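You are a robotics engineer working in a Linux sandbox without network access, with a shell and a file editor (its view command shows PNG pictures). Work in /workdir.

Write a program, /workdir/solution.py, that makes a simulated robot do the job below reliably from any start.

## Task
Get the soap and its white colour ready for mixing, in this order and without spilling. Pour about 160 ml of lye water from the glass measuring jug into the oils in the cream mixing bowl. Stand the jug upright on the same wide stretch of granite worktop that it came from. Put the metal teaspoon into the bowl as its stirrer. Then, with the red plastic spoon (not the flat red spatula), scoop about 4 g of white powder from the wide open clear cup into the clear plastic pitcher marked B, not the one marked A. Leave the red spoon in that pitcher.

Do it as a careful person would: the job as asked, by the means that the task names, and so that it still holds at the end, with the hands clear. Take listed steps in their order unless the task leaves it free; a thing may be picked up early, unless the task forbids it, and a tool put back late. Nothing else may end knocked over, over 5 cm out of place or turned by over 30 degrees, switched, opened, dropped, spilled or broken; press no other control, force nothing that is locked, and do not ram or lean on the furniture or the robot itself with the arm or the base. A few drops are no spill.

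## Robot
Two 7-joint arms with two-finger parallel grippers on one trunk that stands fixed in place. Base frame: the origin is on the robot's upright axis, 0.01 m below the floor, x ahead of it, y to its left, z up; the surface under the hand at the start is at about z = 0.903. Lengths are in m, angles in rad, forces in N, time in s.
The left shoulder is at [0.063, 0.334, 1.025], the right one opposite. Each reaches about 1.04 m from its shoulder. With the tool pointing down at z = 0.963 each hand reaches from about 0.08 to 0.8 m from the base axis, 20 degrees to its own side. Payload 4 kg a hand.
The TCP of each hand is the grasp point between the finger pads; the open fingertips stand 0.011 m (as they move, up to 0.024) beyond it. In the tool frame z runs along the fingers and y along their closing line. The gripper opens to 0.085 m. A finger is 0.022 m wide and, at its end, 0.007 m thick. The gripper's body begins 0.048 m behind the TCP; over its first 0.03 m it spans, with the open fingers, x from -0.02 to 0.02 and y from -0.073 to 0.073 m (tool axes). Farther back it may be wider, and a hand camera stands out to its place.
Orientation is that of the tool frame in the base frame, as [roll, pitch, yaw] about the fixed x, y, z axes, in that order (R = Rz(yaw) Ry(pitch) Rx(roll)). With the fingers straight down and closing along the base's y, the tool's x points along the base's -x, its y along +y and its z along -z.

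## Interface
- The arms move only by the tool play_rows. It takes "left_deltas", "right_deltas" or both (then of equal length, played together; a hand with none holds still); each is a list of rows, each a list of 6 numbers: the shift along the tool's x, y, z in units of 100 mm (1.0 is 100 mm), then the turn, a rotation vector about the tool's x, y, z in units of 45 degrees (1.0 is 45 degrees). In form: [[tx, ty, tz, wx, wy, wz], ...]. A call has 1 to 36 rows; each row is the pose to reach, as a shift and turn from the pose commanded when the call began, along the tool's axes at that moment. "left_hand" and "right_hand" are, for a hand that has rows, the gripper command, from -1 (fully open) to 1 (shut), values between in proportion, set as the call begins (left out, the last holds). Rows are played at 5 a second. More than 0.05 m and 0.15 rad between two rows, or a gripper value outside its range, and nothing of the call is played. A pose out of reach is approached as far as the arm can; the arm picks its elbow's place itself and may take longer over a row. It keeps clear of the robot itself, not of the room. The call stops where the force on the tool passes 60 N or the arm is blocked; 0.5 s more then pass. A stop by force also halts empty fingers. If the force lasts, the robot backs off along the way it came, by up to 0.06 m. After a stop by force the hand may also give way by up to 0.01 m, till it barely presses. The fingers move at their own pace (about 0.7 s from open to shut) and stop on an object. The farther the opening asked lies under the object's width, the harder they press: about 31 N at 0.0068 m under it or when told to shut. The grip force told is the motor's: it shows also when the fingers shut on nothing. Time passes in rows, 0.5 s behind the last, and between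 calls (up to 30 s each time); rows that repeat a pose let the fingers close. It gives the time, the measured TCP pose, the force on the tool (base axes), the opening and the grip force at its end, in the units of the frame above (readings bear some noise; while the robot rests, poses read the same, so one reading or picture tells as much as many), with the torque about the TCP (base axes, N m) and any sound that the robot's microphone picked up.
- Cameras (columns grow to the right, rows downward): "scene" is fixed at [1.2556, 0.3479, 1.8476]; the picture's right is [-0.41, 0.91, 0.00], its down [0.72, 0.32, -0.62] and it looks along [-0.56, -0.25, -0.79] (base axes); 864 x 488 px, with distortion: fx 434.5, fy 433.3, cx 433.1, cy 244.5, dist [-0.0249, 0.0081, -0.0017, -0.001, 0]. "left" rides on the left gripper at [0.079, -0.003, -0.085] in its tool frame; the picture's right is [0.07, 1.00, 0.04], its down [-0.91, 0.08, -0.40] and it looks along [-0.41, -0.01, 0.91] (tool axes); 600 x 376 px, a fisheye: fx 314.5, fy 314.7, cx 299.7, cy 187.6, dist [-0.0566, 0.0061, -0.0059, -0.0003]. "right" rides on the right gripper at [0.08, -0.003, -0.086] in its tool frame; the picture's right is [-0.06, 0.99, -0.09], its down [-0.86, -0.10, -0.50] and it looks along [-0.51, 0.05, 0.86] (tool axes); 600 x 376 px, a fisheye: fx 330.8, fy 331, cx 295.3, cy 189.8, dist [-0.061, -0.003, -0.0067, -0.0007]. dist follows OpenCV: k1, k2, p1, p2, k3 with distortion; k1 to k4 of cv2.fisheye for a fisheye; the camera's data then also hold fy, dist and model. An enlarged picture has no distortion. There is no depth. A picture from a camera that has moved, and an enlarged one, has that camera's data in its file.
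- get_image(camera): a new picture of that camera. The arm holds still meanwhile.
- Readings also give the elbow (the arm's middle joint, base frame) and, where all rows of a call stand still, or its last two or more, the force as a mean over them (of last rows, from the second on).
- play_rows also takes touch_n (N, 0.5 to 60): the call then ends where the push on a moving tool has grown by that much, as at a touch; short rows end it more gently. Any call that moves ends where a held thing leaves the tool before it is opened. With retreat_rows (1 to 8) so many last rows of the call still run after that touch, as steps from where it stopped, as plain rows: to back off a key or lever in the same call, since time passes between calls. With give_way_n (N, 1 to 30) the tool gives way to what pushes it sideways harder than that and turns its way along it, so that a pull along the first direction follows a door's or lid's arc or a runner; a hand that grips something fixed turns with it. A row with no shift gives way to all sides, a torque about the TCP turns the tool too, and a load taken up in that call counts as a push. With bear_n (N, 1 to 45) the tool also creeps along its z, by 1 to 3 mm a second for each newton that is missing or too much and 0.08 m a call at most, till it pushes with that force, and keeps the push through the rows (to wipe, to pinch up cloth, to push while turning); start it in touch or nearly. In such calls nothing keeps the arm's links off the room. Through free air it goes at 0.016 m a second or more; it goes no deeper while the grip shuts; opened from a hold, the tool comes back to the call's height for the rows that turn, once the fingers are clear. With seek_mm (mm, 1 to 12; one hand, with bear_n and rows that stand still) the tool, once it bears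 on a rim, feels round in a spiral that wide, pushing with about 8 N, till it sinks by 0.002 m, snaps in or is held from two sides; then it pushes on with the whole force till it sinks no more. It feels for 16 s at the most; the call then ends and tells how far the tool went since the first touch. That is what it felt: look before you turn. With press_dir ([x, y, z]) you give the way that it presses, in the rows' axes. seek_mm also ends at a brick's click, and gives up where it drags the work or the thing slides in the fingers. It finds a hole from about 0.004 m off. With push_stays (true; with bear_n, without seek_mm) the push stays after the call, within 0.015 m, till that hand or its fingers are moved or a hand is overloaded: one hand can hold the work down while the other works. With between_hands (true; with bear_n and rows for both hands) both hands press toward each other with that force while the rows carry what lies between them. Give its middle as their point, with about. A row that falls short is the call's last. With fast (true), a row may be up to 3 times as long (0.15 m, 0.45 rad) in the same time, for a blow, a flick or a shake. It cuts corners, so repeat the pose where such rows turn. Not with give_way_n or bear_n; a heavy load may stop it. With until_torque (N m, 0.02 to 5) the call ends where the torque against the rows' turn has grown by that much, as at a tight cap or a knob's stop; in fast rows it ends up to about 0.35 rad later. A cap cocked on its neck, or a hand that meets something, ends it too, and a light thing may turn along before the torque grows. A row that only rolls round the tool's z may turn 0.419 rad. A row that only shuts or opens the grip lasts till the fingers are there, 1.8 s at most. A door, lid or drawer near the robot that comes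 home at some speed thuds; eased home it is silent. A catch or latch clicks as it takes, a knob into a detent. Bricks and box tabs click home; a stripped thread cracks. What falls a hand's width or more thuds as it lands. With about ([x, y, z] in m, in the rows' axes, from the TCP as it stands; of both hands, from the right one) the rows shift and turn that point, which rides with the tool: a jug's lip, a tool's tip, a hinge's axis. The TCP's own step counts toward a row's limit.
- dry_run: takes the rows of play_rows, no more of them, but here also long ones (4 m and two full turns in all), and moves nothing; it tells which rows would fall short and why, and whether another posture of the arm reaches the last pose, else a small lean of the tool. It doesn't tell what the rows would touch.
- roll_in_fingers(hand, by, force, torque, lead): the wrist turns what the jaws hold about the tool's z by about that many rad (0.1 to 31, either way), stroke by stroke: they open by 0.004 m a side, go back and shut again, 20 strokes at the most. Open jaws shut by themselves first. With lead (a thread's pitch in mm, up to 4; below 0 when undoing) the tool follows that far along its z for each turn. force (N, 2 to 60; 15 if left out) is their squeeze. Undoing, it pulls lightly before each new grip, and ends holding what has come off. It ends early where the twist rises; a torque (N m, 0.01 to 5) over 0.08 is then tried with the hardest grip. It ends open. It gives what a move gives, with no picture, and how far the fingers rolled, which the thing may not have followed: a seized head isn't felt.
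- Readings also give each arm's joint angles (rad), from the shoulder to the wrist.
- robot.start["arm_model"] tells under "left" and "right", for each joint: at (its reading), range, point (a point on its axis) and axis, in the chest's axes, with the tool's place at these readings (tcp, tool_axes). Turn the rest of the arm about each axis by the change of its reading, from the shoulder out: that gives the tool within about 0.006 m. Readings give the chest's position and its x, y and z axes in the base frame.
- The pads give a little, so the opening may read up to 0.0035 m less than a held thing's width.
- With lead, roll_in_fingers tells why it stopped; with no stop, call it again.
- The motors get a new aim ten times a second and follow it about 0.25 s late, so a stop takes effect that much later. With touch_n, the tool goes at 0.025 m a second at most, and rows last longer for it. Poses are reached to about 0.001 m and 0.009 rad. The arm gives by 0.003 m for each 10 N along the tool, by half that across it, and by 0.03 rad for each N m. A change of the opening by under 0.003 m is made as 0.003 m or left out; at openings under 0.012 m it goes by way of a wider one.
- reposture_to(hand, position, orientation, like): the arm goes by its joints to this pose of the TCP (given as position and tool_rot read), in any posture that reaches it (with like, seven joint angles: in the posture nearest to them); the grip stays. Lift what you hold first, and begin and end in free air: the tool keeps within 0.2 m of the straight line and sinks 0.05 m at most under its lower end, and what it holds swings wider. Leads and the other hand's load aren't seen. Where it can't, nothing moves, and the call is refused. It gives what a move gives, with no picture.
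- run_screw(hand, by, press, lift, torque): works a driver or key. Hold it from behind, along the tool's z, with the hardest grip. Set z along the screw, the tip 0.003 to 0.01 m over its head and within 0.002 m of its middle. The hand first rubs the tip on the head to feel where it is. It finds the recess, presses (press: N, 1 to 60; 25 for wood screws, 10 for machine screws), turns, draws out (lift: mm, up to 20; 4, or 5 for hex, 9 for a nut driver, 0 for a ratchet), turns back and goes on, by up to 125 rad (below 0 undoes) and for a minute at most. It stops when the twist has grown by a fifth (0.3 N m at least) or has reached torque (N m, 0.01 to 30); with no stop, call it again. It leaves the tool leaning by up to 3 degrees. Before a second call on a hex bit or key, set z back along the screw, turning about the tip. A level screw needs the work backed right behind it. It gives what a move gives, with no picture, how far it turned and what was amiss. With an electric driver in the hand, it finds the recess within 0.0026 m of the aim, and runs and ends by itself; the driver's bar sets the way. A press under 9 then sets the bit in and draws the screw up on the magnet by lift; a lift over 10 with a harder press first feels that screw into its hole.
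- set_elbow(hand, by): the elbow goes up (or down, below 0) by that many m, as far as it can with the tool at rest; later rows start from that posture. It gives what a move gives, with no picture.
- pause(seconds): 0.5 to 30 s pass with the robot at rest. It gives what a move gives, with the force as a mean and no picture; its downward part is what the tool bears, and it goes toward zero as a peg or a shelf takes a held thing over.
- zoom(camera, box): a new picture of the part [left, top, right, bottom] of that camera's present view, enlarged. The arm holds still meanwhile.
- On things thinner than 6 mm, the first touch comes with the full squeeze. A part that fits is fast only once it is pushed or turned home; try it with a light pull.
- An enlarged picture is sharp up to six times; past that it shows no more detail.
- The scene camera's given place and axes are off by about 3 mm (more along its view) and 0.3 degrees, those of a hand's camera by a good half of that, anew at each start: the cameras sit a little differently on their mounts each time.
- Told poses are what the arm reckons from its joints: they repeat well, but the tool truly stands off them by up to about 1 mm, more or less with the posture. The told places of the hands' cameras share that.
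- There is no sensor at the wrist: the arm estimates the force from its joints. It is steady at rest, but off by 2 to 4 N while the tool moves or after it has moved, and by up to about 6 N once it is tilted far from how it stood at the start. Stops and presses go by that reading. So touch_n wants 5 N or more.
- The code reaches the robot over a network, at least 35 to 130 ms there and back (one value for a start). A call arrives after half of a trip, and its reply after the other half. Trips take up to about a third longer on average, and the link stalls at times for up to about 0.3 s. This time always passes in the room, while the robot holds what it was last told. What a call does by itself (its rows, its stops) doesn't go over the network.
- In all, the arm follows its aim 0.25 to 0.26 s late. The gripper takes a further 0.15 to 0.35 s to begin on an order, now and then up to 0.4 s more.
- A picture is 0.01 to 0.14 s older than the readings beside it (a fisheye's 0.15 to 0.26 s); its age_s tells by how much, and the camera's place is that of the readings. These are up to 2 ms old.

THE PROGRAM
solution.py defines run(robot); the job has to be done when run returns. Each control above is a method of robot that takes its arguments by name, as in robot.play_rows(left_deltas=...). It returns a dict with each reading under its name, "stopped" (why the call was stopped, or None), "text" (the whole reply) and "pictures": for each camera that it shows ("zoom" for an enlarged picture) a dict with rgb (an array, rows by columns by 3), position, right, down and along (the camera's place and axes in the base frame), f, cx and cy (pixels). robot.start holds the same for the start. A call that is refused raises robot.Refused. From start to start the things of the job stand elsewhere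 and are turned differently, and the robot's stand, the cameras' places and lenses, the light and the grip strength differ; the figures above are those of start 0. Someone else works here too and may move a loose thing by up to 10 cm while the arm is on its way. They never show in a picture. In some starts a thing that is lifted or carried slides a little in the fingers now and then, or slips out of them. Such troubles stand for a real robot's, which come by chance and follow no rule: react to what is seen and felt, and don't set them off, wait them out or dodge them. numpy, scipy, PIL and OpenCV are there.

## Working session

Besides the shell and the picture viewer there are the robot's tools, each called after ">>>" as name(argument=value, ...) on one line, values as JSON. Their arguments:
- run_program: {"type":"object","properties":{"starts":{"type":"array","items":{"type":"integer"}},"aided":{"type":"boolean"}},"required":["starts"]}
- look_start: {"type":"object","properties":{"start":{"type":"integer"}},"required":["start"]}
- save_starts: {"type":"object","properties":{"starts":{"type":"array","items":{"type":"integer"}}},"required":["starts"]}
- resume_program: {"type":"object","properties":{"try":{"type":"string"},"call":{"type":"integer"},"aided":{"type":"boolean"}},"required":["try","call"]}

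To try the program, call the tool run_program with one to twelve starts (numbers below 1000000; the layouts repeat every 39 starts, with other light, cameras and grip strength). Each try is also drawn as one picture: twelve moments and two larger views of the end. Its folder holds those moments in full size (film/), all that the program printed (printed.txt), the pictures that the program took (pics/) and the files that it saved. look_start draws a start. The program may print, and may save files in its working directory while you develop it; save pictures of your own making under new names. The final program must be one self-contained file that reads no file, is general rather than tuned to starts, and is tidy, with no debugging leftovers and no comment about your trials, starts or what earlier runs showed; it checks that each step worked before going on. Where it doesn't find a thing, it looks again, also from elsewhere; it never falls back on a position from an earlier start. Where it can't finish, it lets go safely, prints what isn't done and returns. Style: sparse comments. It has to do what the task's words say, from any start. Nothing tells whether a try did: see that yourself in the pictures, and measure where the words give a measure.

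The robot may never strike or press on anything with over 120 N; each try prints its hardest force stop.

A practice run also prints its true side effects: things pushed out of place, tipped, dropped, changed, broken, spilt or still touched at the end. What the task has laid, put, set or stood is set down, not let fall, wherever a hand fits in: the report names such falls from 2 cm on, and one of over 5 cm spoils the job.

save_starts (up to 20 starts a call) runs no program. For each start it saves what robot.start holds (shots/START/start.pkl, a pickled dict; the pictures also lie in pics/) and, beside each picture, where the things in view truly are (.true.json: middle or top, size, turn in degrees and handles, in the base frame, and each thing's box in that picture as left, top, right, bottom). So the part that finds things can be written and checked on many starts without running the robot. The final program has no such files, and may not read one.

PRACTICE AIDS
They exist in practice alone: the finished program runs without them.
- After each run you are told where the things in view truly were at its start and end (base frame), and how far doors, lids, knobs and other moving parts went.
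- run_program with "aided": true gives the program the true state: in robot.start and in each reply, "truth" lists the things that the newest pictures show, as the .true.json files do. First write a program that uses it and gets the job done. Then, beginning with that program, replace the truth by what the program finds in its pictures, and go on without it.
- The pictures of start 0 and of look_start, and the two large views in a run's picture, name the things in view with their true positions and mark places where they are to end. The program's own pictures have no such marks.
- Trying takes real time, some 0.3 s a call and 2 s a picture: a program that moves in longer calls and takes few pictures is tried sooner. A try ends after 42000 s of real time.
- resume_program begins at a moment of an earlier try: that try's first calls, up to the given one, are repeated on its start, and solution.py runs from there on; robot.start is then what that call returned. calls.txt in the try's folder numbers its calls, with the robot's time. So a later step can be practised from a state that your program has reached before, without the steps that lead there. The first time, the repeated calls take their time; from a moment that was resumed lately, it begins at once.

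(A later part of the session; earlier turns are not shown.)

```bash
cd /workdir && cat src/00_base.py src/10_arm.py
```

```text
"""Soap making: pour lye into the oils, add the stirrer, spoon white powder into pitcher B."""
import copy
import itertools
from types import SimpleNamespace as Plan

import cv2
import numpy as np
from scipy import ndimage
from scipy.spatial.transform import Rotation, Slerp

X, Y, Z = np.eye(3)
rad = np.radians


class Trouble(Exception):
    """A step that did not work."""


class Lost(Trouble):
    """A thing that has to be searched for."""


# ---------------------------------------------------------------- geometry

def unit(v):
    v = np.asarray(v, float)
    return v / (np.linalg.norm(v, axis=-1, keepdims=True) + 1e-12)


def heading(yaw):
    return np.array([np.cos(yaw), np.sin(yaw), 0.0])


def heading_circle(count):
    return np.array([heading(2 * np.pi * k / count) for k in range(count)])


def wrap(angle):
    return (angle + np.pi) % (2 * np.pi) - np.pi


def frame(axes, origin):
    pose = np.eye(4)
    pose[:3, :3], pose[:3, 3] = axes, origin
    return pose


def shift(offset):
    return frame(np.eye(3), offset)


def turn(rotvec, about=(0.0, 0.0, 0.0)):
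    axes = Rotation.from_rotvec(rotvec).as_matrix()
    return frame(axes, about - axes @ about)


def placed(origin, yaw=0.0, pitch=0.0, roll=0.0):
    """A pose whose x axis heads along yaw and dips by pitch."""
    return frame(Rotation.from_euler("xyz", [roll, pitch, yaw]).as_matrix(), origin)


def facing(eye, target):
    """A pose at the eye whose z axis points at the target."""
    along = unit(target - eye)
    right = unit(np.cross(along, Z) + 1e-6 * Y)
    return frame(np.array([right, np.cross(along, right), along]).T, eye)


def pinch(point, pitch, side):
    """A tool pose whose fingers head along x and dip by pitch, with the camera ahead (1) or behind (-1)."""
    along = np.array([np.cos(pitch), 0, -np.sin(pitch)])
    return frame(np.array([np.cross(-side * Y, along), -side * Y, along]).T, point)


def inverse(pose):
    return frame(pose[:3, :3].T, -pose[:3, :3].T @ pose[:3, 3])


def apply(pose, points):
    return np.asarray(points, float) @ pose[:3, :3].T + pose[:3, 3]


def yaw_of(pose):
    return np.arctan2(-pose[0, 1], pose[1, 1])


def difference(a, b):
    """Shift and rotation vector from pose a to pose b, in a's axes."""
    step = inverse(a) @ b
    return step[:3, 3], Rotation.from_matrix(step[:3, :3]).as_rotvec()


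def distance(a, b):
    return tuple(np.linalg.norm(part) for part in difference(a, b))


def resample(poses, step=0.04, swing=0.13, count=None, ease=False):
    """Evenly spaced poses along a chain of poses, without the first."""
    poses = np.array(poses)
    turns = Rotation.from_matrix(poses[:, :3, :3])
    spans = np.maximum(np.linalg.norm(np.diff(poses[:, :3, 3], axis=0), axis=1) / step,
                       (turns[:-1].inv() * turns[1:]).magnitude() / swing)
    marks = np.r_[0, np.cumsum(spans + 1e-6)]
    pace = np.convolve(np.ones(count or int(np.ceil(marks[-1]))), np.ones(4 if ease else 1))
    at = np.cumsum(pace) / pace.sum() * marks[-1]
    path = np.tile(np.eye(4), (len(at), 1, 1))
    path[:, :3, :3] = Slerp(marks, turns)(at).as_matrix()
    path[:, :3, 3] = np.transpose([np.interp(at, marks, poses[:, k, 3]) for k in range(3)])
    return path
# ---------------------------------------------------------------- arms

class Chain:
    """Kinematics of one arm; every method takes a batch of postures or poses."""

    def __init__(self, model, chest):
        self.low, self.high = np.array(model["range"]).T
        back, points, axes = chest, [], []
        for point, axis, angle in zip(model["point"], model["axis"], model["at"]):
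            points.append(apply(back, point))
            axes.append(back[:3, :3] @ unit(axis))
            back = back @ turn(-angle * unit(axis), np.array(point))
        self.points, self.axes = np.array(points), np.array(axes)
        tool_axes = Rotation.from_matrix(np.array(model["tool_axes"]).T).as_matrix()
        self.tool = back @ frame(tool_axes, model["tcp"])
        self.shoulder = self.points[1]
        self.skews = np.array([np.cross(np.eye(3), axis) for axis in self.axes])

    def forward(self, q):
        """Tool poses, joint points and joint axes."""
        pose = np.tile(np.eye(4), (len(q), 1, 1))
        points, axes = np.empty((2, len(q), 7, 3))
        sin, cos = np.sin(q)[..., None, None], np.cos(q)[..., None, None]
        step = pose.copy()
        for j, (point, axis, skew) in enumerate(zip(self.points, self.axes, self.skews)):
            points[:, j] = pose[:, :3, :3] @ point + pose[:, :3, 3]
            axes[:, j] = pose[:, :3, :3] @ axis
            step[:, :3, :3] = np.eye(3) + sin[:, j] * skew + (1 - cos[:, j]) * (skew @ skew)
            step[:, :3, 3] = point - step[:, :3, :3] @ point
            pose = pose @ step
        return pose @ self.tool, points, axes

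    def solve(self, q, goals, rounds=3):
        """The postures nearest to q that reach the goals, and by how much they miss."""
        for i in range(rounds + 1):
            poses, points, axes = self.forward(q)
            twist = Rotation.from_matrix(goals[:, :3, :3] @ poses[:, :3, :3].transpose(0, 2, 1)).as_rotvec()
            error = np.hstack([goals[:, :3, 3] - poses[:, :3, 3], 0.3 * twist])
            if i == rounds:
                return q, np.linalg.norm(error, axis=1)
            jac = np.concatenate([np.cross(axes, poses[:, None, :3, 3] - points), 0.3 * axes], axis=2)
            step = jac @ np.linalg.solve(jac.transpose(0, 2, 1) @ jac + 2e-4 * np.eye(6), error[..., None])
            q = q + np.clip(step[..., 0], -0.4, 0.4)

    def postures(self, goals, swivel, flip):
        """Postures for the goals with the elbow swung out of the upright plane by swivel."""
        upper, fore = np.diff(self.points[[1, 3, 5], 2])
        reach = goals[:, :3, 3] - goals[:, :3, 2] * (self.tool[2, 3] - self.points[5, 2]) - self.shoulder
        length = np.clip(np.linalg.norm(reach, axis=1), upper - fore + 1e-3, upper + fore - 1e-4)
        along = unit(reach)
        up = unit(Z - along * along[:, 2:])
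        up = up * np.cos(swivel)[:, None] + np.cross(along, up) * np.sin(swivel)[:, None]
        lift = np.arccos((upper ** 2 + length ** 2 - fore ** 2) / (2 * upper * length))[:, None]
        bend = np.arccos((length ** 2 - upper ** 2 - fore ** 2) / (2 * upper * fore))
        link, hinge = along * np.cos(lift) + up * np.sin(lift), np.cross(up, along)
        base = np.stack([np.cross(hinge, link), hinge, link], axis=2)

        def angles(m, sign):
            return np.stack([np.arctan2(sign * m[:, 1, 2], sign * m[:, 0, 2]),
                             sign * np.arccos(np.clip(m[:, 2, 2], -1, 1)),
                             np.arctan2(sign * m[:, 2, 1], -sign * m[:, 2, 0])], axis=1)

        elbow = base @ Rotation.from_rotvec(bend[:, None] * Y).as_matrix()
        wrist = elbow.transpose(0, 2, 1) @ goals[:, :3, :3] @ self.tool[:3, :3].T
        q = np.column_stack([angles(base, np.where(base[:, 2, 0] > 0, -1, 1)), bend, angles(wrist, flip)])
        return self.solve(q * np.sign(self.axes.sum(axis=1)), goals)

    def slack(self, q):
        """How far the postures keep from joint ends and from the stretched arm."""
        room = np.minimum(q - self.low, self.high - q)
        room[..., 3] = np.minimum(room[..., 3], q[..., 3] - 0.25)
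        return room.min(axis=-1)


def hand_balls(opening):
    """Balls (x, y, z, radius in the tool frame) that cover the wrist, the gripper and its camera."""
    balls = [(0, 0, z, 0.047) for z in (-0.31, -0.25, -0.19, -0.135)]
    balls += [(0, 0, -0.088, 0.04), (0.08, 0, -0.097, 0.032), (-0.05, 0, -0.1, 0.03)]
    for side in (-1, 1):
        balls += [(0.056, side * 0.025, -0.17, 0.03), (0, side * 0.045, -0.068, 0.026),
                  (0, side * (opening / 2 + 0.015), -0.028, 0.02), (0, side * (opening / 2 + 0.003), 0.007, 0.014)]
    return np.array(balls)


def gaps(centres, radii, others, other_radii):
    """Smallest gap between two sets of balls, for each of a batch."""
    squares = ((centres ** 2).sum(-1)[..., None] + (others ** 2).sum(-1)[..., None, :]
               - 2 * centres @ np.swapaxes(others, -1, -2))
    return (np.sqrt(np.maximum(squares, 0)) - radii[:, None] - other_radii).min(axis=(-1, -2))


class Arm:
    """One arm with its gripper and camera."""

    def __init__(self, link, side):
        self.link, self.side, self.world = link, side, link.world
        start = link.state
        chest = frame(np.array(start["chest axes"]).T, start["chest position"])
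        self.chain = Chain(start["arm_model"][side], chest)
        self.camera = inverse(self.pose) @ Picture(start["pictures"][side]).pose
        self.mirror = np.array([1, np.sign(self.chain.shoulder[1]), 1])
        self.other = self.thing = self.grasp = None
        self.random = np.random.default_rng(0)
        mast = [(0, 0, z, 0.04) for z in np.arange(0.9, 1.75, 0.05)]
        feet = [(*self.chain.shoulder * [1, y, 1] - z * Z, 0.06) for y in (-1, 1) for z in (0, 0.06, 0.12)]
        self.trunk = np.array(mast + feet)

    @property
    def pose(self):
        roll, pitch, yaw = self.link.state[self.side + "_tool_rot"]
        return placed(self.link.state[self.side + "_position"], yaw, pitch, roll)

    @property
    def joints(self):
        return np.array(self.link.state[self.side + "_joint angles"])

    @property
    def opening(self):
        return self.link.state[self.side + "_opening"]

    @property
    def load(self):
        return self.thing.load(self.grasp) if self.thing else np.zeros((0, 4))

    @property
    def held(self):
        return Thing(self.thing.shape, self.pose @ inverse(self.grasp), self.thing.scale, self.thing.score)

    def rows(self, poses):
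        here = self.pose
        steps = [difference(here, pose) for pose in poses]
        return {self.side + "_deltas": [np.r_[d * 10, w / rad(45)].tolist() for d, w in steps]}

    def follow(self, poses, step=0.03, swing=0.11, ease=False, **options):
        """Moves through the poses; gives the reason if it was stopped."""
        path = resample([self.pose] + list(poses), step, swing, ease=ease)
        for part in np.array_split(np.arange(len(path)), -(-len(path) // 36)):
            stopped = self.link.call("play_rows", **self.rows([path[i] for i in part]), **options)["stopped"]
            if stopped:
                return stopped
            if np.any(np.array(distance(self.pose, path[part[-1]])) > [0.012, 0.08]):
                raise Trouble(f"the {self.side} arm fell short")
        return None

    def move(self, poses, **options):
        stopped = self.follow(poses, **options)
        if stopped:
            raise Trouble(f"the {self.side} arm was stopped: {stopped}")

    def carry(self, poses, **options):
        """Moves the held thing through the poses."""
        self.move([pose @ self.grasp for pose in poses], **options)
        self.check_hold()

    def check_hold(self):
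        if self.thing and not 0.0015 < self.opening < 0.02:
            name, self.thing = self.thing.shape.name, None
            raise Trouble(f"the {name} is not in the {self.side} hand")

    def take(self, thing, grasp):
        self.grip(0)
        self.thing, self.grasp = thing, grasp
        self.check_hold()

    def release(self, opening, back):
        self.grip(opening)
        self.thing = None
        self.move([self.pose @ shift(-back * Z)], step=0.012)

    def grip(self, opening):
        command = float(np.clip(1 - 2 * opening / 0.085, -1, 1))
        self.link.call("play_rows", **{self.side + "_deltas": [[0.0] * 6] * 6, self.side + "_hand": command})

    def assume(self, q, pose=None):
        """Goes to a nearby posture by the joints or, where the robot refuses that, by rows."""
        line = self.chain.forward(np.linspace(self.joints, q, 8))[0]
        pose = line[-1] if pose is None else pose
        orientation = Rotation.from_matrix(pose[:3, :3]).as_euler("xyz")
        try:
            return self.link.call("reposture_to", hand=self.side, position=pose[:3, 3].tolist(),
                                  orientation=orientation.tolist(), like=q.tolist())["stopped"]
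        except Trouble:
            return self.follow([*line[1:-1], pose])

    def balls(self, q, opening=None, load=None):
        """Centres and radii of balls that cover the arm: five on the upper arm, four on the forearm, then the rest."""
        poses, points, _ = self.chain.forward(q)
        hand = np.concatenate([np.broadcast_to(part, (len(q), *part.shape[-2:])) for part in
                               (hand_balls(opening or self.opening), self.load if load is None else load)], axis=1)
        upper, fore = np.linspace(0.2, 1, 5)[:, None], np.linspace(0.2, 0.8, 4)[:, None]
        centres = np.concatenate([points[:, 1:2] * (1 - upper) + points[:, 3:4] * upper,
                                  points[:, 3:4] * (1 - fore) + points[:, 5:6] * fore,
                                  hand[..., :3] @ poses[:, :3, :3].transpose(0, 2, 1) + poses[:, None, :3, 3]], axis=1)
        return centres, np.r_[[0.058] * 5, [0.052] * 4, hand[0, :, 3]]

    def room(self, q, opening=None, load=None, skip=(), trust=1, alone=False):
        """Clearance of the postures from the things around and from the robot itself."""
        centres, radii = self.balls(q, opening, load)
        room = self.world.clearance(centres[:, 3:], radii[3:], skip, trust).min(axis=1)
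        own = np.minimum(gaps(centres[:, 3:], radii[3:], self.trunk[:, :3], self.trunk[:, 3]),
                         gaps(centres[:, 11:], radii[11:], centres[:, :4], radii[:4]))
        if not alone:
            own = np.minimum(own, gaps(centres, radii, *self.other.balls(self.other.joints[None])) - 0.01)
        return np.minimum(room, own - 0.01)

    def rate(self, routes, loads, steps=24, here=False, **body):
        """For each chain of tool poses: its merit (below 0 if it can't be done) and the posture to begin it in."""
        paths = np.array([[route[0], *resample(route, count=steps)] if len(route) > 1 else route for route in routes])
        if here:
            index, swivel = np.arange(len(paths)), np.zeros(len(paths))
            first = np.tile(self.joints, (len(paths), 1))
        else:
            index, swivel, flip = np.reshape(np.meshgrid(range(len(paths)), [-0.6, 0, 0.6], [1, -1]), (3, -1))
            index = index.astype(int)
            first = self.chain.postures(paths[index, 0], swivel, flip)[0]
        q, live = first.copy(), np.arange(len(first))
        slack, room = np.full(len(q), 0.4), np.full(len(q), 0.04)
        for goals in paths.transpose(1, 0, 2, 3):
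            if len(live):
                q[live], miss = self.chain.solve(q[live], goals[index[live]])
                slack[live] = np.minimum(slack[live], np.where(miss < 0.003, self.chain.slack(q[live]), -1))
                live = live[slack[live] > 0.03]
            if len(live):
                room[live] = np.minimum(room[live], self.room(q[live], load=loads[index[live]], **body))
                live = live[room[live] > 0]
        score = np.sqrt(slack[live] / 0.4) * np.sqrt(room[live] / 0.04) * (1 - 0.25 * np.abs(swivel[live]))
        score *= 1 - 0.015 * np.abs(first[live] - self.joints).sum(axis=1)
        merit, postures = np.full(len(paths), -1.0), np.zeros((len(paths), 7))
        for k in np.argsort(score):
            merit[index[live[k]]], postures[index[live[k]]] = score[k], first[live[k]]
        return merit, postures

    def withdraw(self):
        """Backs out of a tight place, step by step the way that gains the most room."""
        if self.opening < 0.0015 or (self.opening < 0.012 and not self.thing):
            self.thing = None
            self.grip(0.028)
        for _ in range(6):
            if self.room(self.joints[None])[0] > 0.02:
                return
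            poses = np.array([shift(0.03 * unit(Z - share * (Z + self.pose[:3, 2]))) @ self.pose for share in (1, 0.5, 0)])
            q, miss = self.chain.solve(np.tile(self.joints, (3, 1)), poses)
            room = np.where((miss < 0.002) & (self.chain.slack(q) > 0.02), self.room(q), -1)
            if room.max() == -1:
                return
            self.follow([poses[np.argmax(room)]], step=0.015)

    def way_to(self, goal):
        """Postures that lead to the goal through free space (two random trees that grow together)."""
        start = self.joints
        ends = np.minimum(self.room(np.array([start, goal])) - 0.004, 0.03)

        def free_until(a, b):
            line = np.linspace(a, b, int(np.abs(b - a).max() / 0.04) + 2)
            need = np.minimum(ends[0] + 0.1 * np.abs(line - start).max(axis=1),
                              ends[1] + 0.1 * np.abs(line - goal).max(axis=1))
            blocked = np.flatnonzero(self.room(line) < np.minimum(need, 0.03))
            return (line[max(blocked[0] - 2, 0)], False) if len(blocked) else (b, True)

        def grow(tree, target):
            branch = min(tree, key=lambda path: np.abs(path[-1] - target).sum())
            reached, done = free_until(branch[-1], target)
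            tree.append(branch + [reached])
            return done

        trees = [[start]], [[goal]]
        for i in range(600):
            if i:
                middle = start + (goal - start) * self.random.choice([0, 0.5, 1])
                target = middle + self.random.normal(0, min(0.3 + 0.01 * i, 1.0), 7)
                grow(trees[i % 2], np.clip(target, self.chain.low + 0.25, self.chain.high - 0.1))
            if grow(trees[1 - i % 2], trees[i % 2][-1][-1]):
                path = trees[0][-1] + trees[1][-1][-2::-1]
                way, k = [start], 0
                while k < len(path) - 1:
                    k = next(j for j in range(len(path) - 1, k, -1) if j == k + 1 or free_until(path[k], path[j])[1])
                    way.append(path[k])
                return way
        raise Trouble(f"the {self.side} arm finds no free way")

    def travel(self, goal, pose=None):
        """Takes the arm to a posture, in short legs so that it keeps to the planned way."""
        way = self.way_to(goal)
        legs = [q for a, b in zip(way, way[1:])
                for q in np.linspace(a, b, int(np.max(np.abs(b - a) / [0.8, 0.8, 0.8, 0.8, 1, 1, 2])) + 2)[1:]]
        for q in legs:
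            stopped = self.assume(q, pose if q is legs[-1] else None)
            if stopped:
                raise Trouble(f"the {self.side} arm did not get through: {stopped}")
        self.check_hold()


def by_merit(plans):
    return sorted((plan for plan in plans if plan.merit > 0), key=lambda plan: -plan.merit)


def ranked(plans, **options):
    """The plans that can be done, best first, each with its merit and its first posture."""
    for arm in {plan.arm for plan in plans}:
        own = [plan for plan in plans if plan.arm is arm]
        loads = np.array([getattr(plan, "load", arm.load) for plan in own])
        for plan, merit, posture in zip(own, *arm.rate([plan.route for plan in own], loads, **options)):
            plan.merit, plan.posture = merit * getattr(plan, "weight", 1), posture
    return by_merit(plans)


def choose(world, aim, planner):
    """The planner's best plan. Heights are overrated where little was seen, so they are cut if nothing else helps."""
    for share in (1.0, 0.8, 0.6):
        world.measure(share)
        plans = planner()
        if plans:
            return plans[0]
    raise Trouble(f"there is no way to {aim}")


def begin(plan):
    plan.arm.travel(plan.posture, plan.route[0])


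class Link:
    """The robot, with its newest readings."""

    def __init__(self, robot):
        self.robot = robot
        self.state = dict(robot.start)
        self.mounts = {camera: np.zeros(6) for camera in ("left", "right", "scene")}
        self.world = World()
        self.left, self.right = self.arms = Arm(self, "left"), Arm(self, "right")
        self.left.other, self.right.other = self.right, self.left

    def call(self, name, **arguments):
        try:
            reply = getattr(self.robot, name)(**arguments)
        except self.robot.Refused as refusal:
            raise Trouble(f"{name} was refused: {refusal}")
        self.state.update(reply)
        return reply

    def view(self, camera, data=None):
        view = View(camera, data or self.call("get_image", camera=camera)["pictures"][camera], self.mounts)
        for arm in self.arms:
            centres, radii = arm.balls(arm.joints[None], load=np.zeros((0, 4)))
            view.hide(centres[0], radii)
        return view

    def zoom(self, view, box):
        box = [int(edge) for edge in np.clip(box, 0, np.tile(view.whole.size, 2))]
        if min(box[2] - box[0], box[3] - box[1]) > 20:
            view.add(Picture(self.call("zoom", camera=view.camera, box=box)["pictures"]["zoom"]))
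```

```bash
cd /workdir && cat src/11_sight.py src/09_amounts.py src/08_world.py
```

```text
# ---------------------------------------------------------------- looking

# For the left hand: where its camera is, where it looks and which way it sits on the hand. The last is the resting place.
STATIONS = [((0.30, 0.10), (0.33, 0.10), -100), ((0.50, 0.08), (0.55, 0.40), -100), ((0.62, 0.12), (0.66, 0.10), -60),
            ((0.58, 0.44), (0.56, 0.24), -20), ((0.40, 0.66), (0.46, 0.40), 80), ((0.27, 0.42), (0.31, 0.27), 0)]


class Sight:
    """Finds the things and keeps the world up to date."""

    def __init__(self, link):
        self.link, self.world, self.things = link, link.world, link.world.things
        self.rests, self.doubted = {}, {}

    def outlooks(self, arm, eyes, target, dip=0.0, pans=(0.0,)):
        """Plans that point a hand's camera at the target; dip and pan take it off the middle of the picture."""
        return [Plan(arm=arm, weight=1 - abs(pan),
                     route=[facing(eye, target) @ turn(roll * Z) @ turn(pan * Y - dip * X) @ inverse(arm.camera)])
                for eye in eyes for roll in rad(np.arange(0, 360, 30)) for pan in pans]

    def station(self, arm, eye, target, side):
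        eyes = [np.r_[eye, z] * arm.mirror for z in (1.38, 1.42)]
        plans = self.outlooks(arm, eyes, np.r_[target, 0.9] * arm.mirror)
        for plan in plans:
            plan.weight = np.exp(4 * plan.route[0][:3, 0] @ (heading(rad(side)) * arm.mirror) - 5 * plan.route[0][2, 3])
        begin(choose(self.world, "look over the worktop", lambda: ranked(plans)))

    def rest(self, *arms):
        for arm in arms or self.link.arms:
            if np.abs(arm.joints - self.rests.get(arm, 9)).max() > 0.05 and not (arm.thing and arm.thing.shape is JUG):
                self.station(arm, *STATIONS[-1])
                self.rests[arm] = arm.joints

    def sweep(self):
        """Views of the whole worktop from the fixed camera and from both hands."""
        link = self.link
        self.rest()
        views = [link.view("scene")]
        corners = views[0].project(np.array(list(itertools.product((0.12, 0.88), (-0.58, 0.48), (0.9, 1.03)))))
        low, high = np.clip([corners.min(axis=0), corners.max(axis=0)], 0, views[0].whole.size)
        size = views[0].whole.size * 0.0008 * views[0].whole.focal / np.linalg.norm(views[0].eye - (0.45, 0, 0.9))
        counts = np.ceil((high - low - size) / (0.97 * size)).astype(int).clip(0) + 1
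        for corner in itertools.product(*map(np.linspace, low, high - size, counts)):
            link.zoom(views[0], np.r_[corner, corner + size])
        for arm in link.arms:
            for station in STATIONS:
                self.station(arm, *station)
                views.append(link.view(arm.side))
                for box in ((30, 0, 310, 280), (290, 0, 570, 280)):
                    link.zoom(views[-1], box)
            self.rests[arm] = arm.joints
        return views

    def search(self, shape, views, area=AREA):
        others = [thing for thing in self.things.values() if thing.shape in (BOWL, CUP) and thing.shape is not shape]
        if not shape.wall:
            views = [view.without(others) for view in views]
        found = shape.find(views, self.world.top, self.things[BOWL].scale, area)
        return [thing for thing in found if all(np.linalg.norm(thing.foot - other.foot) > 0.05 for other in
                                                self.things.values() if other.shape.wall and other.shape is not shape)]

    def survey(self, spoons):
        """Finds the worktop, the vessels, the given spoons and everything that stands in the way."""
        views = self.sweep()
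        bowls = BOWL.find(views, calibrate(views), 1.0, loose=True)
        if not bowls:
            raise Trouble("the mixing bowl was not found")
        self.things.clear()
        self.things[BOWL], self.world.top = bowls[0], bowls[0].foot[2]
        for shape in (PITCHER, JUG, CUP, *(shape for shape in spoons if shape is SPOON)):
            found = [thing for thing in self.search(shape, views) if shape is not PITCHER or letter_on(thing, views) == "B"]
            if found:
                self.things[shape] = found[0]
        self.world.furnish(*carve(views, self.world.top, self.things.values()))
        if TEASPOON in spoons:
            self.sort_out(self.search(TEASPOON, views))

    def sort_out(self, teaspoons):
        """Shiny metal is easily mistaken, so whatever may be the teaspoon is looked at closely."""
        for thing in teaspoons:
            thing.score += 2 * np.minimum(self.world.clearance(thing.hull() + 0.05 * Z, 0), 0.03).mean()
        best = 0.15
        for thing in sorted(teaspoons, key=lambda thing: -thing.score):
            for seen in self.search(TEASPOON, self.circle(thing.middle), around(thing.foot, 0.17))[:1]:
                if seen.score > best:
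                    self.things[TEASPOON], best = seen, seen.score
            if best > 0.27:
                return

    def close_up(self, camera, point, half):
        view = self.link.view(camera)
        pixels = half * view.whole.focal[0] / np.linalg.norm(point - view.eye)
        if pixels < 200:
            self.link.zoom(view, np.concatenate(around(view.project(point), pixels)))
        return view

    def glance(self, point, half):
        """Views of a point from all cameras as they stand."""
        return [self.close_up(camera, point, half) for camera in ("left", "right", "scene")]

    def circle(self, point):
        """Views of a point from the fixed camera, and from three sides by a free hand."""
        self.rest()
        views = [self.close_up("scene", point, 0.2)]
        arm = min(self.link.arms, key=lambda arm: (bool(arm.thing), np.linalg.norm(arm.chain.shoulder - point)))
        if arm.opening < 0.08:
            arm.grip(0.085)
        home = np.arctan2(*(arm.chain.shoulder - point)[1::-1])
        for sector in (-110, 0, 110):
            eyes = [np.r_[point[:2], self.world.top + z] + 0.16 * heading(home + rad(sector + angle))
                    for angle in (-25, 0, 25) for z in (0.38, 0.45)]
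            for plan in ranked(self.outlooks(arm, eyes, point, 0.15, (0, -0.45, 0.45)))[:1]:
                begin(plan)
                views.append(self.close_up(arm.side, point, 0.17))
        return views

    def locate(self, shape):
        """Looks closely where a thing last was; gives the thing as it stands now, and the views."""
        if shape in self.things:
            for _ in range(3):
                last = self.things[shape]
                views = self.circle(last.middle)
                found = self.search(shape, views, around(last.foot, shape.reach + 0.15))
                if not found:
                    break
                self.things[shape] = found[0]
                if np.linalg.norm(found[0].foot - last.foot) < 0.03:
                    return found[0], views
        raise Lost(f"the {shape.name} was not found")

    def confirm(self, shape):
        """Checks that a thing hasn't been moved. A doubt that a closer look has cleared isn't raised again."""
        thing = self.things[shape]
        views = self.glance(thing.middle, shape.reach + 0.04)
        if not thing.seen_in(views):
            doubted, self.doubted[shape] = self.doubted.get(shape), thing
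            if not doubted or np.dot(distance(doubted.pose, thing.pose), (1, 0.05)) > 0.005:
                if shape.wall:
                    self.things[shape] = [*self.search(shape, views, around(thing.foot, shape.reach + 0.15)), thing][0]
                raise Trouble(f"the {shape.name} seems to have been moved")


# ---------------------------------------------------------------- amounts

def lye_in(jug, views):
    """Millilitres in the jug, from the height of the dark bluish edge that the lye makes on its far wall."""
    heights = np.arange(0.012, 0.085, 0.00025)
    radii = (0.0407 + 0.148 * heights)[:, None, None]
    evidence = np.zeros(len(heights))
    for view in views:
        away = jug.foot - view.eye
        arc = np.array([heading(np.arctan2(away[1], away[0]) + angle) for angle in rad(np.arange(-60, 60))])
        rgb, detail = view.sample(jug.foot + (radii * arc + heights[:, None, None] * Z) * jug.scale)
        tone = np.log(blur(rgb, 2.0) + 15) @ np.float32([2.5, -1, -1])
        sharpness = np.minimum(detail * np.linalg.norm(unit(away)[:2]), 1.5)
        evidence += np.median(np.gradient(tone, axis=0) * sharpness, axis=1)
    if evidence.max() < 0.005:
        raise Trouble("the level of the lye was not seen")
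    marks = [0.006, 0.0131, 0.0216, 0.036, 0.0503, 0.0624, 0.0744, 0.086]
    return np.interp(heights[np.argmax(evidence)], marks, [0, 50, 100, 200, 300, 400, 500, 600]) * jug.scale ** 3


def hollow_of(spoon):
    return spoon.pose @ shift(np.array([0.076, 0, 0.009]) * spoon.scale)


def side_on(hollow, view):
    """Points 0.4 mm apart on an upright plane through the spoon's hollow, from 10 mm under its rim on."""
    up, across = np.mgrid[-0.01:0.04:0.0004, -0.038:0.038:0.0004][..., None]
    return apply(hollow, up * Z + across * unit(np.cross(Z, apply(inverse(hollow), view.eye))))


def face_up(hollow, view):
    """Whether the spoon's hollow, seen from the side, is wider at its top than at its bottom."""
    widths = np.sum(redness(view.sample(side_on(hollow, view)[:32, 55:135])[0]) > 0, axis=1)
    lower, upper = np.array_split(widths[widths > 5], 2)
    return upper.sum() >= 0.9 * lower.sum()


def heap_cover(hollow, empty, full):
    """The share of the spoon's hollow that is no longer red from above."""
    grid = Grid(*around((0, 0), 0.02), 0.0004)
    points, inside = apply(hollow, grid.at(0)), ((grid.xy / (0.0185, 0.0115)) ** 2).sum(axis=2) < 1
    before, after = (np.sum(redness(view.sample(points)[0])[inside] > -0.9) for view in (empty, full))
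    if before < 0.6 * inside.sum():
        raise Trouble("the red spoon's hollow was not seen")
    return max(1 - after / before, 0)


def heap_profile(hollow, empty, full):
    """Heights in mm over the spoon's rim, up to which the heap hides what was behind the empty spoon."""
    red = redness(full.sample(side_on(hollow, full)[:38, 70:120])[0]).mean(axis=1) > 0
    points = side_on(hollow @ shift((0.0004 * np.flatnonzero(red).max(initial=15) - 0.01) * Z), full)
    before, after = (np.log(blur(view.sample(points)[0], 1.0) + 20) for view in (empty, full))
    after = after[25:-25, 25:-25]

    def unlike(part):
        return np.minimum(np.abs(after - part - np.median((after - part)[::5, ::5], axis=(0, 1))), 0.08).sum()

    behind = min((before[i:i + after.shape[0], j:j + after.shape[1]] for i, j in np.ndindex(51, 51)), key=unlike)
    after = after - np.median(after - behind, axis=(0, 1))
    change = np.maximum(after - cv2.dilate(behind, None), cv2.erode(behind, None) - after).max(axis=2)
    change *= after.min(axis=2) > np.log(90)
    heights = 0.4 * np.argmax(np.cumsum(np.clip(change / 0.03 - 1, -0.7, 1), axis=0), axis=0)
    return ndimage.median_filter(heights * (heights < 27), 19)


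def powder_on(spoon, empty, full):
    """Grams on the spoon, from views of it from the side and from above."""
    cover = heap_cover(hollow_of(spoon), empty[1], full[1])
    outline = heap_profile(hollow_of(spoon), empty[0], full[0]).sum() * 0.004
    by_cover = 5.3 * cover ** 1.75
    return np.clip(1.53 * cover ** 0.75 * outline ** 0.875, 0.72 * by_cover, 1.35 * by_cover)


def metallic(rgb):
    """From 0 to 1 for what is darker than its surroundings in the bowl, or greyer and no brighter."""
    light = np.log(blur(rgb, 1.0) + 20)
    light -= cv2.resize(ndimage.percentile_filter(light[::3, ::3], 40, (15, 15, 1)), light.shape[1::-1])
    darker, greyer = -light[..., 0] * 10, (cv2.dilate(light[..., 0], None) < 0.15) * light[..., 2] * 2.5
    return ndimage.grey_opening(np.clip(np.maximum(darker, greyer) - 0.5, 0, 1), 3)


def reddish(rgb):
    """From 0 to 1 for what is red, also behind clouded plastic."""
    return np.clip((rgb[..., 0] - rgb[..., 1:].max(axis=2)) / (rgb[..., 0] + 20) * 10 - 1.5, 0, 1)


def area_in(vessel, views, feature):
    """The mm² over which the views agree that something with that feature is inside the vessel."""
    foot, rim, height, skin = np.array(vessel.shape.wall) * vessel.scale
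    stack = Stack(views, feature, Grid(*around((0, 0), 0.17), 0.001), [shift(vessel.foot + height / 2 * Z)] * len(views))
    grid = Grid(*around((0, 0), rim), 0.001)
    seen = np.zeros(grid.shape, bool)
    for share in np.linspace(0.03, 0.95, 50):
        inside = np.linalg.norm(grid.xy, axis=2) < foot + share * (rim - foot) - 2 * skin
        seen |= inside & (stack.at(vessel.foot + grid.at(share * height))[..., 0] > 0.6)
    return seen.sum()


# ---------------------------------------------------------------- obstacles

ROOM = Grid((0.0, -0.78), (1.115, 0.8), 0.003)
TALLEST = 0.26


def backdrops(views, top):
    """Where each view shows bare granite (another view has the same pattern there), the black hob, and wood."""
    points = ROOM.at(top)
    lights, slopes, seen = [], [], []
    for view in views:
        rgb, detail = view.sample(points, sharp=False)
        rays = np.float32(points - view.eye)
        lights.append(np.log(blur(rgb, 1.0) + 25))
        slopes.append(rays[..., :2] / rays[..., 2:])
        seen.append(shrink(detail > 0.15, 2))
    grains = [np.tanh(np.dstack(np.gradient(grey(light))) / 0.05) for light in lights]
    likeness = np.zeros((len(views), *ROOM.shape), np.float32)
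    for a, b in itertools.combinations(range(len(views)), 2):
        parallax = slopes[a] - slopes[b]
        length = np.linalg.norm(parallax, axis=2) + 1e-6
        p, q = (np.einsum("ijk,ijk->ij", grains[k], parallax) / length for k in (a, b))
        p, q = p - blur(p, 3), q - blur(q, 3)
        match = 2 * blur(p * q, 3) / (blur(p * p + q * q, 3) + 0.004) * (seen[a] & seen[b] & (length > 0.25))
        likeness[[a, b]] = np.maximum(likeness[[a, b]], match)
    masks = []
    for light, layer, known in zip(lights, likeness, seen):
        sure = shrink(layer > 0.75, 3)
        known = known & (sure.sum() > 200)
        light = light - (np.median(light[sure], axis=0) if known.any() else 0)
        tint, shade = np.ptp(light, axis=2), grey(light)
        smooth = patches((cv2.dilate(np.abs(cv2.Laplacian(shade, -1)), None) < 0.008) & (shade > 0), 100)
        plain = known & (tint < 0.15) & shrink(~smooth, 5)
        black = cv2.medianBlur(np.uint8(known & (shade < -0.6) & (tint < 0.25)), 15)
        red, green = (light[..., :2] - light[..., 2:]).transpose(2, 0, 1)
        tan = known & (green > 0.15) & (red > 1.2 * green) & (red < np.minimum(2 * green, 0.65))
        masks.append([shrink(ndimage.binary_propagation(sure & plain, mask=(layer > 0.6) & plain), 1),
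                      patches(shrink(black, 2), 2500), patches(tan, 700)])
    return np.swapaxes(masks, 0, 1)


def carve(views, top, things):
    """Heights of what stands besides the things (space is free where a camera saw through it), and bare spots."""
    granite, hob, wood = backdrops(views, top)
    slab = np.uint8(patches(granite.any(axis=0), 3000))
    cv2.fillConvexPoly(slab, np.int32(cv2.boxPoints(cv2.minAreaRect(cv2.findNonZero(slab)))), 1)
    bare = granite | (hob & (hob.sum(axis=0) > 1) & (slab > 0))
    feet = np.uint8(shrink(slab, 6) & ~bare.any(axis=0))
    for thing in things:
        outline = cv2.convexHull(np.int32((thing.hull()[:, 1::-1] - ROOM.low[::-1]) / ROOM.cell))
        cv2.fillConvexPoly(feet, outline, 0)
        cv2.polylines(feet, [outline], True, 0, 11)
    feet = ndimage.binary_opening(feet, iterations=4)
    standing = ndimage.binary_propagation(feet & shrink(slab, 17), mask=feet)
    heights = np.zeros(ROOM.shape, np.float32)
    for z in np.arange(0, TALLEST, 0.005):
        for view, mask in zip(views, bare | wood if z > 0.095 else bare):
            spread = (view.eye[2] - top) / (view.eye[2] - top - z)
            under = (view.eye[:2] - ROOM.low)[::-1] / ROOM.cell
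            standing &= cv2.warpAffine(np.uint8(mask), np.c_[np.eye(2) * spread, under * (1 - spread)],
                                       ROOM.shape[::-1], flags=cv2.WARP_INVERSE_MAP | cv2.INTER_NEAREST) == 0
        heights[standing] = z + 0.005
    roomy = ndimage.distance_transform_edt(ndimage.binary_closing(granite.any(axis=0))) * ROOM.cell > 0.055
    return ndimage.grey_closing(heights, 5), ROOM.at(top)[::8, ::8][roomy[::8, ::8]]


class World:
    """What the arms have to keep clear of: the worktop, the things of the job and all other things."""

    def __init__(self):
        self.top, self.things = 0.92, {}
        self.furnish(np.float32(ROOM.xy[..., 0] > 0.1) * TALLEST)

    def furnish(self, heights, spots=()):
        self.heights, self.spots, self.share = heights, spots, None
        self.measure(1.0)

    def measure(self, share):
        """Distances to the other things, taken at a share of the heights that they may have."""
        if share != self.share:
            coarse = cv2.dilate(self.heights, None)[::3, ::3, None] * share
            self.field = np.float32(ndimage.distance_transform_edt(np.arange(50) * 0.009 >= coarse) - 0.5) * 0.009
            self.share = share

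    def clearance(self, centres, radii, skip=(), trust=1.0):
        """Gaps of balls; those to what is exactly known count trust times over."""
        cells = np.moveaxis(centres - [*ROOM.low, self.top], -1, 0) / 0.009
        others = ndimage.map_coordinates(self.field, cells, order=1, mode="nearest")
        known = [centres[..., 2] - self.top]
        known += [thing.gap(centres) for shape, thing in self.things.items() if shape.wall and shape not in skip]
        return np.minimum(others - radii, (np.min(known, axis=0) - radii) * trust)
```

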